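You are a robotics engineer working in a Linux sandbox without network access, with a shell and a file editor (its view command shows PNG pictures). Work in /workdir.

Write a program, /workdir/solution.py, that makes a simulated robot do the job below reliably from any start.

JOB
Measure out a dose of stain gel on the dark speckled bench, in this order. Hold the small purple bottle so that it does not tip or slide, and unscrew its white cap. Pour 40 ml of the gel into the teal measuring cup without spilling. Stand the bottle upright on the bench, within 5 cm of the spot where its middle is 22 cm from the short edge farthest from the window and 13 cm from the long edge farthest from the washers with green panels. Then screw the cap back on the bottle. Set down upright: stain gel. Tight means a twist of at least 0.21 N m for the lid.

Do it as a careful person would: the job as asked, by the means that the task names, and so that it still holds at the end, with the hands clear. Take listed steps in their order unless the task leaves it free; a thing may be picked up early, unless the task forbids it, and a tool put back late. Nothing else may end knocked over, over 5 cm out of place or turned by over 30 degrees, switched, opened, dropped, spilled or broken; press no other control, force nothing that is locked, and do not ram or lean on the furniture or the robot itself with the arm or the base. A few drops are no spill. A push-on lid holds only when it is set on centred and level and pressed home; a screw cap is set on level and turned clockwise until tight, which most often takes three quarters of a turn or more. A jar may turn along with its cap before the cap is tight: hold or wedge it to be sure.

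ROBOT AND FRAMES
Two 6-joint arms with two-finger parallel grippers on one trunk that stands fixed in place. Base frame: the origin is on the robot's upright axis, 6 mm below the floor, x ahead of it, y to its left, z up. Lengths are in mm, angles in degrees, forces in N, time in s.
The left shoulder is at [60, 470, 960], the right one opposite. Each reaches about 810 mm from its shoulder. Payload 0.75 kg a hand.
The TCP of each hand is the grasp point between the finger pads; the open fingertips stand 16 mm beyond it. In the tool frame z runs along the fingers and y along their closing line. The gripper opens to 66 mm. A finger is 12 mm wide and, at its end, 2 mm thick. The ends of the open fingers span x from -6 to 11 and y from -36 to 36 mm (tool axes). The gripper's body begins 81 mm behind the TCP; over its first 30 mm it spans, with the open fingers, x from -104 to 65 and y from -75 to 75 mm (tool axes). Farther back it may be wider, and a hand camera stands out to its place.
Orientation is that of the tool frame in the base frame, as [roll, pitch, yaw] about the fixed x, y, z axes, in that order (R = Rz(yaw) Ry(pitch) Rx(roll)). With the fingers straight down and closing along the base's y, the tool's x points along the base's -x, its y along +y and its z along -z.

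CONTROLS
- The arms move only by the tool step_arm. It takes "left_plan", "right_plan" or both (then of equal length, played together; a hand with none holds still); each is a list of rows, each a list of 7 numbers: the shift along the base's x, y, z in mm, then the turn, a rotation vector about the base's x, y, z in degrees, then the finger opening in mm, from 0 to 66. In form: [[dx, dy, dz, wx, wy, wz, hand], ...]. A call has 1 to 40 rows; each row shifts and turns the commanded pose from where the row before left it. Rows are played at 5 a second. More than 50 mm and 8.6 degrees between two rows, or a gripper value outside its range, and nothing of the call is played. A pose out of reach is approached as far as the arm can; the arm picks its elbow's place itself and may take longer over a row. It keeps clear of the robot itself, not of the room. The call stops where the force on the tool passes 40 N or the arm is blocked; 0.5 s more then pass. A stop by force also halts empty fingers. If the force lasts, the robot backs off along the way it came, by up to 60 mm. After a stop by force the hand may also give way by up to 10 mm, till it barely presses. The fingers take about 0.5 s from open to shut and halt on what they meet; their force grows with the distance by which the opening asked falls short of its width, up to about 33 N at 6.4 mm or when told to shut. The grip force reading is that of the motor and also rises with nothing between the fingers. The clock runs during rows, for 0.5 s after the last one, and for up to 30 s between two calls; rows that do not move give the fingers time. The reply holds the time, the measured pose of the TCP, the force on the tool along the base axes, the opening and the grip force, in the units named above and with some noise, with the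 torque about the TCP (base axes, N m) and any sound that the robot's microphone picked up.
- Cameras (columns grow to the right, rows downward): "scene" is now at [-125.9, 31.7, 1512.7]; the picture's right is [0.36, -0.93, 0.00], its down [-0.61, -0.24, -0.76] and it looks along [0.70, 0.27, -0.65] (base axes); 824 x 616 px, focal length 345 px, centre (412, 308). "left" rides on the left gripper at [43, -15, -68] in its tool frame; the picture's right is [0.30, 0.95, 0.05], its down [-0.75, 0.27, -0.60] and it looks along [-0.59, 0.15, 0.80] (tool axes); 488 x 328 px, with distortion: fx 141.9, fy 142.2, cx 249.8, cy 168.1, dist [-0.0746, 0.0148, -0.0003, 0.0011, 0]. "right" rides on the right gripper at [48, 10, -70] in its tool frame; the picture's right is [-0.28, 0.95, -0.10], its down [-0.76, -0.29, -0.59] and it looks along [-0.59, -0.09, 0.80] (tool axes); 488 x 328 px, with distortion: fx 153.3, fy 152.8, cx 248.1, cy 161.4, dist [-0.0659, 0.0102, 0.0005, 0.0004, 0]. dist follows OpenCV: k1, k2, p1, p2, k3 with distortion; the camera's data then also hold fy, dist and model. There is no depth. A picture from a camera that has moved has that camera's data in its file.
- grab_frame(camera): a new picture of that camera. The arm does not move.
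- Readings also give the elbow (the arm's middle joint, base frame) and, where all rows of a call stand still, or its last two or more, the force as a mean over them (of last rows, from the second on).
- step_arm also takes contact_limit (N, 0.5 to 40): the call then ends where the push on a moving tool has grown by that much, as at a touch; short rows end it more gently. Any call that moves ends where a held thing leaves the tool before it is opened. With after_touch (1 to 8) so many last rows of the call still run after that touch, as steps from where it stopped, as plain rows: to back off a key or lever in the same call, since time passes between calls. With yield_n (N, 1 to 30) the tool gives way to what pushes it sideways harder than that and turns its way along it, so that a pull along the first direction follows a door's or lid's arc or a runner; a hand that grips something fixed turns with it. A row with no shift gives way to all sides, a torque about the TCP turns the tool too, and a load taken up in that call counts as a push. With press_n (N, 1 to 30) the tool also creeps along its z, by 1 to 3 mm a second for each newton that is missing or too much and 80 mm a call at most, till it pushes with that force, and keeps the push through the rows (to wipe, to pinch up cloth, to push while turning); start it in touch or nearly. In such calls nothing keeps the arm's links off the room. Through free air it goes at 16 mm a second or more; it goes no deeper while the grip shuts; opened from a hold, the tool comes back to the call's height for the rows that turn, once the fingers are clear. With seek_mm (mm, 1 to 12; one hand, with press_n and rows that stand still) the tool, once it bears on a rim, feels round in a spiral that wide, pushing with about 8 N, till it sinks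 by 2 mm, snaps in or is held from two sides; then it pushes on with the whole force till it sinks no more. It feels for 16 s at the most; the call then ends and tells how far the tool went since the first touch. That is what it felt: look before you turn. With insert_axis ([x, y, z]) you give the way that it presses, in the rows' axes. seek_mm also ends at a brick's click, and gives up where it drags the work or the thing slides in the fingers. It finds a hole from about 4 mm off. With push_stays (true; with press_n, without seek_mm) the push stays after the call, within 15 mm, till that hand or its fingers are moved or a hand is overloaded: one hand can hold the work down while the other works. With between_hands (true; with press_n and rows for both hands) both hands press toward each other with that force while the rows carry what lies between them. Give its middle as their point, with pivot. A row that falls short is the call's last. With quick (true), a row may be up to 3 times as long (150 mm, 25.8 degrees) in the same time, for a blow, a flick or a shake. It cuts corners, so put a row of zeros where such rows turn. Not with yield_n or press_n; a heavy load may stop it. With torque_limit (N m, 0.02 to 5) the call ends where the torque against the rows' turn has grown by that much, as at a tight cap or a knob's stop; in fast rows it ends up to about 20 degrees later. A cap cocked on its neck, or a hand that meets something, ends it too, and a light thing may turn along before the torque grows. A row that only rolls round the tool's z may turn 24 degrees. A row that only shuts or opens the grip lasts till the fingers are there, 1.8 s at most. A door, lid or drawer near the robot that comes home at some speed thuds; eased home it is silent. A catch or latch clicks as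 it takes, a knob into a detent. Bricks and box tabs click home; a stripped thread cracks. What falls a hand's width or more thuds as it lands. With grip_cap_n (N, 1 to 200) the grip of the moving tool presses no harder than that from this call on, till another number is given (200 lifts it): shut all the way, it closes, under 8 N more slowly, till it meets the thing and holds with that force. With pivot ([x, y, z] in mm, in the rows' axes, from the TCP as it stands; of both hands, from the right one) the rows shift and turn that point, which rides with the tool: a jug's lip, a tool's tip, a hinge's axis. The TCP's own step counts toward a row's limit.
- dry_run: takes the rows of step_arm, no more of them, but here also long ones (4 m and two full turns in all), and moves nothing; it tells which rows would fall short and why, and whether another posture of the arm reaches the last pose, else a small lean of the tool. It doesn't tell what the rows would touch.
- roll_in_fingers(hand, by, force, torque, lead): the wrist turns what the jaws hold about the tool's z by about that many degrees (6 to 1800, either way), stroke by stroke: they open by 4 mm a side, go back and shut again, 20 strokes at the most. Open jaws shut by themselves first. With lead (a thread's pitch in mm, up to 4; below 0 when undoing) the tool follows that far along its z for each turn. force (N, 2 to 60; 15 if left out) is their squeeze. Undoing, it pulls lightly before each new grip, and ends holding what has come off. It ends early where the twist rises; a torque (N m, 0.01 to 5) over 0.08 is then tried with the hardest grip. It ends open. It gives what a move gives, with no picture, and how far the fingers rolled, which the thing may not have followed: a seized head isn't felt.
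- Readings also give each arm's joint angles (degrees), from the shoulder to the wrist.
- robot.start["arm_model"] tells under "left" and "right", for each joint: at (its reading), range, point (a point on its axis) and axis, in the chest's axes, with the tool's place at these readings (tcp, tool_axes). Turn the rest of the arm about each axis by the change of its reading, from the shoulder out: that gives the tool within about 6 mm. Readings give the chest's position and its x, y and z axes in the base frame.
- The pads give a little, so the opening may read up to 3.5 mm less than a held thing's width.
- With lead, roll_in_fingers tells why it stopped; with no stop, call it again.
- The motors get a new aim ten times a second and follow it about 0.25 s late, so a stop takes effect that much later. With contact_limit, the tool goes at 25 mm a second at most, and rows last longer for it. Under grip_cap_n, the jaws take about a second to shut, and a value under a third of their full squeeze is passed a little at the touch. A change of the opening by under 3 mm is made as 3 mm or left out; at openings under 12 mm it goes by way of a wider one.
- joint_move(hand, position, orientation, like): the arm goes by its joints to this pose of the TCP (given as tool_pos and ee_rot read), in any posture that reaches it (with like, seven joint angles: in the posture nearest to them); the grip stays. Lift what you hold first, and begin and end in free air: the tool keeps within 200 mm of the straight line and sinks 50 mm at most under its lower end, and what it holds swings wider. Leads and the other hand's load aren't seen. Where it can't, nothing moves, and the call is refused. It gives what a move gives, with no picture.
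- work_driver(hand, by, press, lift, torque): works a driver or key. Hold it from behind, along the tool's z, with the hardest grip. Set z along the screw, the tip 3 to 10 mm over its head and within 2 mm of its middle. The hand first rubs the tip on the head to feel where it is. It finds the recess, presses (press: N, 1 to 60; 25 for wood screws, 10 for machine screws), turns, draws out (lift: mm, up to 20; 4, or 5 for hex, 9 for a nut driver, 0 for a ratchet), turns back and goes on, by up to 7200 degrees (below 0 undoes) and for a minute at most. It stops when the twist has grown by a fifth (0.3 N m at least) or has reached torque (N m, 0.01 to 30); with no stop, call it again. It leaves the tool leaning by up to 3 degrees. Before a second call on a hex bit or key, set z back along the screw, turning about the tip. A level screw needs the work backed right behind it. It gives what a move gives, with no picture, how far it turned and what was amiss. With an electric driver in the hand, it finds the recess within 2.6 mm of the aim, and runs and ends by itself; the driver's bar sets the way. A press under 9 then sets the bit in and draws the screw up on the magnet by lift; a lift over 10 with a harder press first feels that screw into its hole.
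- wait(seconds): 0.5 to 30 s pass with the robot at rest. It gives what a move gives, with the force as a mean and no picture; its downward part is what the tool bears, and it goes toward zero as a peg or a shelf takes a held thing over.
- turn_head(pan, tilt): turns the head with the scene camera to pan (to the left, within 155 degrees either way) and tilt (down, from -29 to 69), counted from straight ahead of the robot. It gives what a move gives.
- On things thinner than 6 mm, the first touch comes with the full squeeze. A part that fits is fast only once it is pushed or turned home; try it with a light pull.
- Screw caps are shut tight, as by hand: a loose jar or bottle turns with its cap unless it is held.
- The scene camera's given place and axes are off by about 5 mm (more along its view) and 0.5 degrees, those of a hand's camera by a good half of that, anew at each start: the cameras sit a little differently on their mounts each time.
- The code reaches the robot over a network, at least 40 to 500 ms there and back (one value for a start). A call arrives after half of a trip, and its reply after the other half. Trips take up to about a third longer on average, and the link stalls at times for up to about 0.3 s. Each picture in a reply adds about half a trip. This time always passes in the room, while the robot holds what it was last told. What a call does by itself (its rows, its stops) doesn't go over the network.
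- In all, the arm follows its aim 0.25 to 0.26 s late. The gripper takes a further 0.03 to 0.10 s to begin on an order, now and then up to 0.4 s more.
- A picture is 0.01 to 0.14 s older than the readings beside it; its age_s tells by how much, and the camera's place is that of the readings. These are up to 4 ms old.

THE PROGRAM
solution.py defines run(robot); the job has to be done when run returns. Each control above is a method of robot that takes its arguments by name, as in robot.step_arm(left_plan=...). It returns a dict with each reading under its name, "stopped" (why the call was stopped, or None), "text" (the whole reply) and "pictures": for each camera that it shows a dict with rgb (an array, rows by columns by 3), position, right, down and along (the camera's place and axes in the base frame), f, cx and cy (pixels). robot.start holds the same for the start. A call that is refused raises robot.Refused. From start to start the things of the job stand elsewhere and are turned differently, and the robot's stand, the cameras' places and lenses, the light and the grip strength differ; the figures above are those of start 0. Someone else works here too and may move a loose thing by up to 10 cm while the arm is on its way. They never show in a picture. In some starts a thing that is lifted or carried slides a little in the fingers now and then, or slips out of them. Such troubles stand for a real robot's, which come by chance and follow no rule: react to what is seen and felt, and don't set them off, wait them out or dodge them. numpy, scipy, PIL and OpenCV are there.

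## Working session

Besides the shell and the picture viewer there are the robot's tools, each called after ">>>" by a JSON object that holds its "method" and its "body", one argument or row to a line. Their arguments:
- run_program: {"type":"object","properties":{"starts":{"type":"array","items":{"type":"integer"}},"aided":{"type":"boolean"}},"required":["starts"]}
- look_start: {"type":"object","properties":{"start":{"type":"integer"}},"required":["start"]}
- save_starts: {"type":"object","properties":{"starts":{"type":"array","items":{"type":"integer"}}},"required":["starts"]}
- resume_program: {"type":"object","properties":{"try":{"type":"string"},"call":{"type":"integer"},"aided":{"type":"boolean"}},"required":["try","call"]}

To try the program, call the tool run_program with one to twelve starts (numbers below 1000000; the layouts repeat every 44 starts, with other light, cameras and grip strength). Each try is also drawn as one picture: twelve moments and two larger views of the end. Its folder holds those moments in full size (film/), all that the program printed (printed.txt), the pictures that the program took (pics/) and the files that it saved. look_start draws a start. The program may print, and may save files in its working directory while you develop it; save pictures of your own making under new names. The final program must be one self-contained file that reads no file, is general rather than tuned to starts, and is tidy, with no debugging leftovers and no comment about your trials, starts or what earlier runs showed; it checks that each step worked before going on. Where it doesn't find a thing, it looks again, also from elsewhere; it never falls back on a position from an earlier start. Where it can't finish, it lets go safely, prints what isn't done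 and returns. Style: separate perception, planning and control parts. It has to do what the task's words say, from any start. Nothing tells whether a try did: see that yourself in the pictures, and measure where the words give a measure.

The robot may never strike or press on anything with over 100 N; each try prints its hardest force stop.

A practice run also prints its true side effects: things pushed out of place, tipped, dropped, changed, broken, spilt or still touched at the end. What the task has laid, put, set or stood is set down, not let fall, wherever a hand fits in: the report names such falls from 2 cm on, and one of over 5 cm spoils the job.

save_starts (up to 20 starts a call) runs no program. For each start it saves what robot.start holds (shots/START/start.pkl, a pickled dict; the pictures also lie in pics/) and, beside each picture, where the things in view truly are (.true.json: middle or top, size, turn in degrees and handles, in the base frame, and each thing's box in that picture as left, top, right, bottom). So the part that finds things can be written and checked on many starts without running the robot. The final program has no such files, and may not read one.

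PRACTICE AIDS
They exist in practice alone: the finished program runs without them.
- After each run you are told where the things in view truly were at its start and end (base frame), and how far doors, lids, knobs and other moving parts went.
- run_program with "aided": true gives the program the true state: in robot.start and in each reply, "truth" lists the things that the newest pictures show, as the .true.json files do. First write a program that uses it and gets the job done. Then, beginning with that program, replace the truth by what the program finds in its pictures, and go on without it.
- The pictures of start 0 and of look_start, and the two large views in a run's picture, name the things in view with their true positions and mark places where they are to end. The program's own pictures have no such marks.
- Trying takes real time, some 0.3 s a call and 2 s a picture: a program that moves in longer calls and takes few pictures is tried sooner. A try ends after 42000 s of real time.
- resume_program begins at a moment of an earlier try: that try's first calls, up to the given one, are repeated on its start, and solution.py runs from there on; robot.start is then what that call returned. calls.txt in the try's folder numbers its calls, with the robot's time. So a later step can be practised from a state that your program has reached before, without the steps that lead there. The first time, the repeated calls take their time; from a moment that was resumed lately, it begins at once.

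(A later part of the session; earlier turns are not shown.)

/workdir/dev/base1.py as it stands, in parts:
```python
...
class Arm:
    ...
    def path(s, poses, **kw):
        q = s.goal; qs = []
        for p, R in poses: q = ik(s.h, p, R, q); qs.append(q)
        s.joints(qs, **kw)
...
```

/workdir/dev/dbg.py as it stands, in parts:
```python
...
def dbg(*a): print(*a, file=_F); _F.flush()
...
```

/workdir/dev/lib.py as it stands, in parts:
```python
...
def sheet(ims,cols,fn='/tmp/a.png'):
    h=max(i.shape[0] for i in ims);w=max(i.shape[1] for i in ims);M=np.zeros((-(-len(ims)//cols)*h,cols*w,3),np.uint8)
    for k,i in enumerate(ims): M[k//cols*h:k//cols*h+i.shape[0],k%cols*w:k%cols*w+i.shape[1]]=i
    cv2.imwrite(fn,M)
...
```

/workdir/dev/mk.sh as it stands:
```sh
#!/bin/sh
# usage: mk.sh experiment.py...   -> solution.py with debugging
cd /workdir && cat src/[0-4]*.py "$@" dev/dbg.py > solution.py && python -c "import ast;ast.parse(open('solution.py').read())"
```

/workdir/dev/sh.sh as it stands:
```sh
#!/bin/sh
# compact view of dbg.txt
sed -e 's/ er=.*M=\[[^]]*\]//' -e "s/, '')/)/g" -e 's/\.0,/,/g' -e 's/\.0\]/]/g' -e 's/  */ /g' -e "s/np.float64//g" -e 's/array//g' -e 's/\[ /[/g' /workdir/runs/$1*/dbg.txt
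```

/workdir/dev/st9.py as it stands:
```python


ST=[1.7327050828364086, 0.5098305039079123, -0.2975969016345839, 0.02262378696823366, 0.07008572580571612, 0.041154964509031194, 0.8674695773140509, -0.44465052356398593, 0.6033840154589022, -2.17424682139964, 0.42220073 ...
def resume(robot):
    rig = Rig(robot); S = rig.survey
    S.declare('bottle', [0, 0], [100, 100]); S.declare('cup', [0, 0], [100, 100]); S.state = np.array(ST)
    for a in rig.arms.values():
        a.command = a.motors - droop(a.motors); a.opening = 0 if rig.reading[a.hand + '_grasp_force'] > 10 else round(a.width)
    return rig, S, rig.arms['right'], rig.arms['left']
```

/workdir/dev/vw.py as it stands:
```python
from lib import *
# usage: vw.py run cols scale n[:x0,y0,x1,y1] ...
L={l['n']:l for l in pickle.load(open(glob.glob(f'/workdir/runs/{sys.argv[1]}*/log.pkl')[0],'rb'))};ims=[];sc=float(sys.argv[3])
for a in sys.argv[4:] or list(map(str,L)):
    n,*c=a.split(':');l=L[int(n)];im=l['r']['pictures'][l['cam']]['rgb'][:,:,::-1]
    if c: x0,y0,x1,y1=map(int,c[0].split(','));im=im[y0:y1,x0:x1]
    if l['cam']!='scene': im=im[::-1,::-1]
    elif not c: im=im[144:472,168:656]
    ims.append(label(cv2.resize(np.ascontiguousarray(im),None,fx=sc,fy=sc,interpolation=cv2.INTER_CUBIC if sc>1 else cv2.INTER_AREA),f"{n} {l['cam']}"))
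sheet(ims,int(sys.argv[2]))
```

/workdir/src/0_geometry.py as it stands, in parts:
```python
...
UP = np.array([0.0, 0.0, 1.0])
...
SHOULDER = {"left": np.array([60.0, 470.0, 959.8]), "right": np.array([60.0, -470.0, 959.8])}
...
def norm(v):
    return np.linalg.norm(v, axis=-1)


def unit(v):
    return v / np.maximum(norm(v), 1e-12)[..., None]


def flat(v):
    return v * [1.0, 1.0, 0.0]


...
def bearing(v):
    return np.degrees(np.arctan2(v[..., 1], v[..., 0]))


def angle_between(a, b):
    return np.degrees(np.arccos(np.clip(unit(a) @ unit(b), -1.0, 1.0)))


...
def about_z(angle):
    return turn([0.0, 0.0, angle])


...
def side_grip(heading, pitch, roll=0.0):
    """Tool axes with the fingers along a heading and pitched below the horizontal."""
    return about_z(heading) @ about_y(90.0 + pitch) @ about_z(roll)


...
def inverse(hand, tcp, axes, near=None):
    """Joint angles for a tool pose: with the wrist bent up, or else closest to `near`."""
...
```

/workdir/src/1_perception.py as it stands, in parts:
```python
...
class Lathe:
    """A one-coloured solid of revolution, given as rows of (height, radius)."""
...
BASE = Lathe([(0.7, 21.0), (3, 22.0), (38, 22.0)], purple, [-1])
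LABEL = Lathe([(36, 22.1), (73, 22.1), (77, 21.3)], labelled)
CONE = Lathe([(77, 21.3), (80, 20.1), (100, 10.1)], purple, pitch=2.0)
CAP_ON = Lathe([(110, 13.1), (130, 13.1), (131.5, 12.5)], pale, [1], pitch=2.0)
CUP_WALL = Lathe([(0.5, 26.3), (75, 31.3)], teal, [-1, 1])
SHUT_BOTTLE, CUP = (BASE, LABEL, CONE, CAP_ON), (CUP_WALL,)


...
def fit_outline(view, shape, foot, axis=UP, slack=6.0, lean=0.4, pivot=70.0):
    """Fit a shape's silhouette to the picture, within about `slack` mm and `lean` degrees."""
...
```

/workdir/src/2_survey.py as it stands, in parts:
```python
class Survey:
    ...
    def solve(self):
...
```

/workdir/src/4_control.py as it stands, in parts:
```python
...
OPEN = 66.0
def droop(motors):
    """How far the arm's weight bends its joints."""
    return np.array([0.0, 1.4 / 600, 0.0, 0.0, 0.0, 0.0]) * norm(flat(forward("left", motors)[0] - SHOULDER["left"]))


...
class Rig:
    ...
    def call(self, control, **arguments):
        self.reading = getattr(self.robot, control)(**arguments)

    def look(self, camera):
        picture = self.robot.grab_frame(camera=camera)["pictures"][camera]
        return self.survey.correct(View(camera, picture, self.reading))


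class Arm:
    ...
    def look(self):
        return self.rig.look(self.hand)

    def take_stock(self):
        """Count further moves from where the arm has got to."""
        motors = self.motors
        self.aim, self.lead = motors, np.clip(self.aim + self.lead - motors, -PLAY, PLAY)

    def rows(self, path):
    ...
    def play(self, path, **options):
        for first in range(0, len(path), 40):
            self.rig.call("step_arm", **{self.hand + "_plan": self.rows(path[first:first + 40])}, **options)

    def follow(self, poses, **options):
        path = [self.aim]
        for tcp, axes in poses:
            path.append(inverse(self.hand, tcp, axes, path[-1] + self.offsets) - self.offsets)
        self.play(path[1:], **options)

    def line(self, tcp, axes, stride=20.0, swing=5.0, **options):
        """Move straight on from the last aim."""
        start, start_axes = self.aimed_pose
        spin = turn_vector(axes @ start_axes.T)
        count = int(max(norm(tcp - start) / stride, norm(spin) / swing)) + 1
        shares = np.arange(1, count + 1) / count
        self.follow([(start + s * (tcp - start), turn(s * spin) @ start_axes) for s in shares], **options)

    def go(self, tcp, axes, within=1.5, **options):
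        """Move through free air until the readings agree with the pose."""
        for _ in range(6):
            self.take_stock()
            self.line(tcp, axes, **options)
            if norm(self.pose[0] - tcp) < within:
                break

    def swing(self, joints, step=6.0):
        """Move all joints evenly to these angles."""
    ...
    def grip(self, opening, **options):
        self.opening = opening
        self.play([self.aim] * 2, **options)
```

View /tmp/a.png

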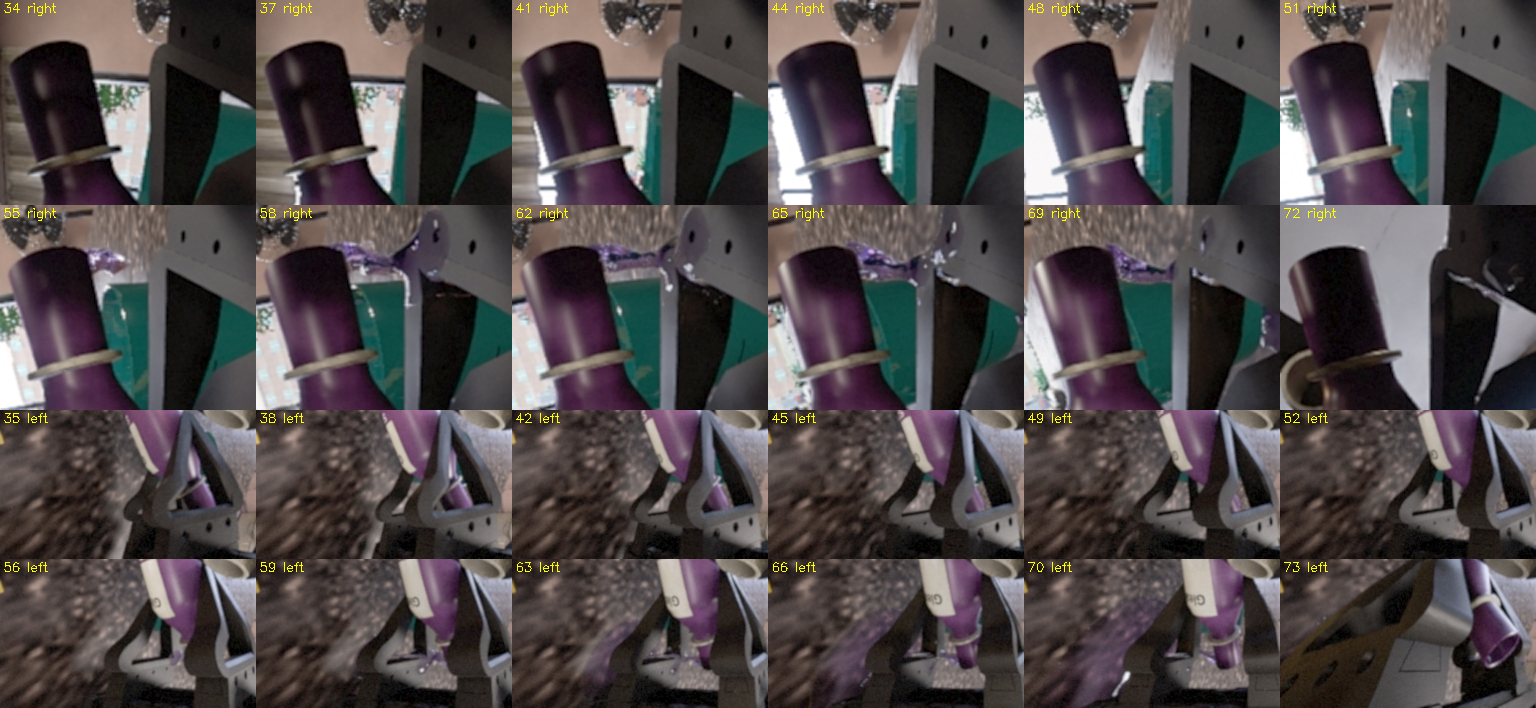

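```bash
cd /workdir; python - <<'EOF'
p='src/1_perception.py';s=open(p).read()
s=s.replace('''CUP_WALL = Lathe''','''NECK = Lathe([(108, 10.1), (128, 10.1)], purple, [1], pitch=2.0)
CAP_OFF = Lathe([(0, 13.1), (20.5, 13.1), (22, 12.5)], pale, [-1, 1], pitch=2.0)
CUP_WALL = Lathe''')
s=s.replace('''SHUT_BOTTLE, CUP = (BASE, LABEL, CONE, CAP_ON), (CUP_WALL,)
''','''SHUT_BOTTLE, OPEN_BOTTLE = (BASE, LABEL, CONE, CAP_ON), (BASE, LABEL, CONE, NECK)
CAP, CUP = (CAP_OFF,), (CUP_WALL,)
''')
open(p,'w').write(s)
p='src/4_control.py';s=open(p).read()
s=s.replace('''self.rows(path[first:first + 40])}, **options)
''','''self.rows(path[first:first + 40])}, **options)
            if self.rig.reading["stopped"] or "out of reach" in self.rig.reading["text"]:
                self.aim, self.command = self.motors, self.motors + self.lead - droop(self.motors)
                return
''')
open(p,'w').write(s)
EOF
cat > dev/e7.py <<'EOF'
from scipy.optimize import brentq

def run(robot):
    rig, S, A, B = resume(robot); t0 = time.time()
    p, R = B.pose; y = bearing(R[:, 2]); R = side_grip(y, 5); c = np.array([493.8, -48., 1009.])
    B.go(c, R, stride=10, within=2.5); B.grip(0); B.take_stock()
    B.line(c + 45 * UP, R, stride=5)
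    C = np.array([628.2, -8.9, S.height])
    B.go(c + 50 * UP - 150 * unit(flat(R[:, 2])), R, within=10)
    R2 = side_grip(-42, 5); B.swing(inverse('left', C + 170 * UP - 260 * unit(flat(R2[:, 2])), R2))
    A.grip(OPEN); A.grip(0)
    p, R = A.pose; lip = np.array([-60.7, -0.1, -8.]); axis = UP @ R; R0 = R
    A.take_stock(); A.line(p + 50 * UP, R, stride=8)
    yaw = bearing(C - SHOULDER['right']) - 10
    def axes(t, pitch=15):
        return side_grip(yaw, pitch, brentq(lambda r: angle_between(side_grip(yaw, pitch, r) @ axis, UP) - t, 0, 150))
    def pose(t):
        R = axes(t); side = -about_z(yaw)[:, 1]
        z = np.interp(t, [0, 45, 60, 75, 90, 120], [178, 145, 130, 112, 101, 99])
        return C + z * UP - np.interp(t, [0, 45, 70], [90, 15, 3]) * side - R @ lip, R
    def peek(az, t, pitch, dist):
        R = axes(t, pitch); d = R @ unit(np.array([-.10, np.sin(np.radians(az)), np.cos(np.radians(az))])); dbg('elev', angle_between(d, UP) - 90)
        return C + 25 * UP - dist * d - R @ [48, 10, -70], R
    A.swing(inverse('right', *pose(10)), step=4)
    A.follow([pose(t) for t in np.arange(15, 76, 5)]); A.go(*pose(75), within=3); dbg('READY', rig.n, time.time() - t0)
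    last = 80
    for top in (0, 88, 91, 94):
        if top:
            A.go(pose(72)[0] + 40 * UP, pose(72)[1], within=15); A.go(*pose(72), within=4); A.follow([pose(t) for t in np.linspace(74, last - 1, 8)])
            for t in range(max(last, 84), top + 1): A.line(*pose(t)); A.look(); dbg('tilt', t, angle_between(A.pose[1] @ axis, UP), time.time() - t0)
            rig.call('wait', seconds=1.5); A.look(); last = top
            A.follow([pose(t) for t in np.linspace(top - 2, 72, 6)])
        A.line(pose(72)[0] + 50 * UP, pose(72)[1])
        for args in ((-46, 72, 25, 175), (-50, 75, 35, 175))[:2 if top > 90 else 1]:
            A.go(*peek(*args), within=10); A.look(); dbg('peek', time.time() - t0)
    A.go(pose(70)[0] + 50 * UP, pose(70)[1], within=15); A.follow([(pose(t)[0] + 50 * UP, pose(t)[1]) for t in np.arange(65, 9, -5)])
    G = np.array([514, -110, S.height]); h = bearing(G - SHOULDER['right']) + 25; R = about_z(h - bearing(R0[:, 2])) @ R0
    p = G + 128 * UP - R @ lip
    A.swing(inverse('right', p + 90 * UP, R), step=4); A.go(p + 15 * UP, R, within=3); A.look(); dbg('DOWN')
    for dz in (6, 3, 0, -3, -6): A.line(p + dz * UP, R, stride=3); dbg('dz', dz, A.pose[0] - p, rig.reading['right_ft_force'])
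    A.grip(OPEN); s = fit_outline(A.look(), OPEN_BOTTLE, G); dbg('stood', s.foot, s.score); G = s.foot
    A.go(G + 67 * UP, R); A.grip(0)
    R = side_grip(bearing(G - SHOULDER['left']) + 10, 5); seat = G + 123 * UP
    B.swing(inverse('left', seat + 60 * UP - 60 * R[:, 2], R)); B.go(seat + 45 * UP, R, within=5); aim = seat + 27 * UP
    for k in range(3):
        B.go(aim, R, within=1); p, Rt = B.pose; I = np.zeros((3, 3)); b = 0
        for arm in (A, B):
            v = arm.look(); n = fit_outline(v, OPEN_BOTTLE, G, slack=3, lean=1, pivot=120); cp = fit_outline(v, CAP, p - 11 * UP, slack=4, lean=2, pivot=11)
            d = cp.foot - n.foot - 128 * n.axis; r = unit(p - v.origin); W = np.linalg.inv(4 * (n.spread + cp.spread) + 4 * np.outer(r, r)); I += W; b = b + W @ d
            dbg('seen', arm.hand, d, round(n.score, 2), round(cp.score, 2), cp.axis * 57, 'cap in hand', (cp.foot + 11 * cp.axis - p) @ Rt)
        d = np.linalg.solve(I, b); dbg('offset', d); aim = p - d + 8 * UP
        if norm(flat(d)) < 0.8: break
    B.take_stock()
    for dz in (-4, -9, -13, -18, -24, -28): B.line(aim + dz * UP, R, stride=2); dbg('dz', dz, B.pose[0] - aim, rig.reading['left_ft_force']); (A if dz % 2 else B).look()
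EOF
dev/mk.sh dev/st9.py dev/e7.py
```

```text
(no output)
```

>>> {"method": "resume_program", "body": {
  "try": "009_start0",
  "call": 124,
  "aided": true
}}

```text
start 0: the program ran to its end; ended at 269 s after 69 calls; force stops 0; side effects: stain bottle tipped; stain bottle is still touched; stain bottle/cap is still touched; picture: runs/012_start0/film.png
truly, at the start (base frame, mm): stain gel bottle middle [497.0, -44.0, 950.0], turned 31.0 degrees; measuring cup middle [635.0, -12.0, 923.0], turned -123.0 degrees; folding bench top top [1213.0, 114.0, 886.0], turned -4.0 degrees; lid middle [497.0, -44.0, 1006.0], turned 31.0 degrees; yellow cleaning cloth middle [442.0, 165.0, 887.0], its own corners [[515.0, 57.0, 888.0], [534.0, 253.0, 887.0], [376.0, 270.0, 887.0], [357.0, 74.0, 887.0]], 100% lying open; dolly peg middle [421.0, 321.0, 897.0], turned -9.0 degrees; dolly peg middle [425.0, 347.0, 897.0], turned -9.0 degrees; dolly peg middle [429.0, 373.0, 897.0], turned -9.0 degrees; detergent pod middle [598.0, 166.0, 899.0], turned -30.0 degrees; dolly peg middle [524.0, 305.0, 897.0], turned 171.0 degrees; dolly peg middle [433.0, 398.0, 897.0], turned -9.0 degrees; peg tray middle [481.0, 365.0, 903.0], turned -9.0 degrees; dolly peg middle [528.0, 331.0, 897.0], turned 171.0 degrees
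truly, at the end (base frame, mm): stain gel bottle middle [622.0, -31.0, 1009.0], turned -9.0 degrees; measuring cup middle [635.0, -12.0, 923.0], turned -123.0 degrees; folding bench top top [1213.0, 114.0, 886.0], turned -4.0 degrees; lid middle [441.0, 164.0, 1067.0], turned -99.0 degrees; yellow cleaning cloth middle [442.0, 165.0, 887.0], its own corners [[515.0, 57.0, 888.0], [534.0, 253.0, 887.0], [376.0, 270.0, 887.0], [357.0, 74.0, 887.0]], 100% lying open; detergent pod middle [691.0, 113.0, 899.0], turned -28.0 degrees; detergent pod middle [639.0, 139.0, 899.0], turned -27.0 degrees; detergent pod middle [598.0, 166.0, 899.0], turned -30.0 degrees; pod tub middle [658.0, 161.0, 908.0], turned -31.0 degrees; dolly peg middle [421.0, 321.0, 897.0], turned -9.0 degrees; dolly peg middle [524.0, 305.0, 897.0], turned 171.0 degrees; detergent pod middle [719.0, 157.0, 899.0], turned -27.0 degrees; detergent pod middle [673.0, 178.0, 899.0], turned -33.0 degrees; dolly peg middle [425.0, 347.0, 897.0], turned -9.0 degrees; detergent pod middle [629.0, 208.0, 899.0], turned -34.0 degrees; peg tray middle [481.0, 365.0, 903.0], turned -9.0 degrees
"_plan": self.rows(path[first:first + 40])}, **options)
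    ~~~~~~~~~~~~~^^^^^^^^^^^^^^^^^^^^^^^^^^^^^^^^^^^^^^^^^^^^^^^^^^^^^^^^^^^^^^^^^^^^^^^^^^^^^^^^^^^
  File "solution.py", line 739, in _call
    r = self.reading = getattr(self.robot, control)(**a); self.n = getattr(self, 'n', 1) + 1
                       ~~~~~~~~~~~~~~~~~~~~~~~~~~~~^^^^^
           ~~~~~~~~~~~~^^
Refused: row 3 steps farther than a row can; nothing moved
```

```bash
cd /workdir; dev/sh.sh 012 | grep -v "step1 " | sed -e "s/('lid'[^)]*)//" -e 's/ w=.* q=/ q=/' | cut -c1-110 | sed -n '/READY/,/Traceback/p' | grep -v "look "; cd dev; rm /tmp/a.png; N=$(./sh.sh 012 | grep -B1 "^peek" | grep look | sed 's/ #\([0-9]*\).*/\1/'); M=$(./sh.sh 012 | grep look | sed 's/ #\([0-9]*\).*/\1:180,185,290,275/'); python vw.py 012 7 2 $M; cp /tmp/a.png /tmp/b.png; python vw.py 012 3 1.05 $N; python -c "
from lib import *
a=cv2.imread('/tmp/a.png');b=cv2.imread('/tmp/b.png');sheet([a,b],1)"
```

```text
READY 16 133.15977096557617
 #17 step3 t=216.3 r p=[603.8 44.3 1024.1] e=[2.4 -2. -9.8] q=[48. 49. 47. 115. -23. -37.] 
elev 63.295347168371876
 #18 step3 t=217.7 r p=[635.1 -9.4 1042.5] e=[3.8 -3.6 1.1] q=[42. 47. 42. 150. -30. -72.] 
peek 241.55021715164185
 #20 step4 t=219.6 r p=[599.8 46.6 1037.4] e=[-1.6 0.3 13.4] q=[48. 48. 47. 119. -22. -40.] 
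 #21 step3 t=221.0 r p=[597.7 47.3 981.8] e=[-3.6 0.9 -2.1] q=[48. 51. 53. 99. -19. -19.] 
 #25 step8 t=226.4 r p=[601.6 47.8 980.1] e=[-0.6 -0.9 -4.6] q=[49. 52. 50. 102. -21. -15.] 
 #26 step2 t=227.5 r p=[602.7 49. 983. ] e=[-0.5 -0.9 -3.3] q=[49. 52. 49. 104. -21. -12.] 
tilt 84 84.01638020258406 450.1314308643341
tilt 85 85.18766076884108 473.2475941181183
tilt 86 85.9639072391088 526.8067047595978
tilt 87 87.29101315890443 580.0209677219391
tilt 88 88.25317979779012 642.3082673549652
 #38 step6 t=237.2 r p=[601.2 46.8 971.7] e=[-0.2 0.5 -12.3] q=[48. 52. 52. 98. -20. -18.] 
 #39 step3 t=238.5 r p=[603.1 43.7 1021.8] e=[1.7 -2.7 -12.1] q=[48. 49. 47. 115. -23. -37.] 
elev 63.295347168371876
 #40 step4 t=240.2 r p=[635.9 -7.2 1043. ] e=[4.6 -1.5 1.7] q=[42. 47. 41. 151. -30. -73.] 
peek 873.5942797660828
 #42 step4 t=242.1 r p=[600.3 46.9 1037.3] e=[-1. 0.6 13.3] q=[49. 49. 46. 120. -23. -41.] 
 #43 step3 t=243.5 r p=[598. 44.7 981.7] e=[-3.4 -1.7 -2.3] q=[48. 50. 54. 98. -19. -19.] 
 #46 step8 t=247.9 r p=[604.5 51.4 986.6] e=[0.6 1. -0.8] q=[49. 53. 48. 105. -21. -9.] 
tilt 88 88.30964939873557 1167.8613986968994
tilt 89 89.36726038129933 1213.082265138626
tilt 90 90.10307343750289 1275.3824317455292
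tilt 91 91.11752239554988 1323.392611503601
 #57 step6 t=257.5 r p=[601.5 50. 977.5] e=[0.1 3.7 -6.4] q=[49. 52. 50. 99. -20. -20.] 
 #58 step3 t=258.8 r p=[602.9 47.6 1028.1] e=[1.5 1.3 -5.8] q=[49. 50. 46. 117. -23. -38.] 
elev 63.295347168371876
 #59 step4 t=260.3 r p=[637.8 -8.6 1050.3] e=[6.5 -2.8 9. ] q=[42. 48. 40. 151. -31. -73.] 
peek 1429.9489059448242
elev 74.19365489795129
 #62 step3 t=262.7 r p=[644.7 -3.8 1048.4] e=[3.8 11.1 18.5] q=[42. 59. 15. 163. -47. -84.] ['right hand out o
 #63 step2 t=264.0 r p=[642.7 -13.7 1008.7] e=[1.8 1.2 -21.2] q=[40. 61. 15. 168. -53. -86.] 
 #64 step3 t=265.3 r p=[641.3 -16.8 1021.9] e=[0.4 -1.9 -8. ] q=[40. 59. 17. 167. -52. -85.] 
 #65 step2 t=266.4 r p=[638.4 -19.3 1055.9] e=[-2.5 -4.4 26. ] q=[40. 53. 22. 167. -49. -84.] 
 #66 step2 t=267.5 r p=[634.2 -19.3 1038.5] e=[-6.7 -4.4 8.5] q=[40. 51. 30. 167. -45. -84.] 
 #67 step2 t=268.7 r p=[617.8 -32. 1012.3] e=[-23.1 -17.1 -17.7] q=[40. 44. 48. 165. -37. -81.] 
peek 1446.017546415329
Traceback (most recent call last):
```

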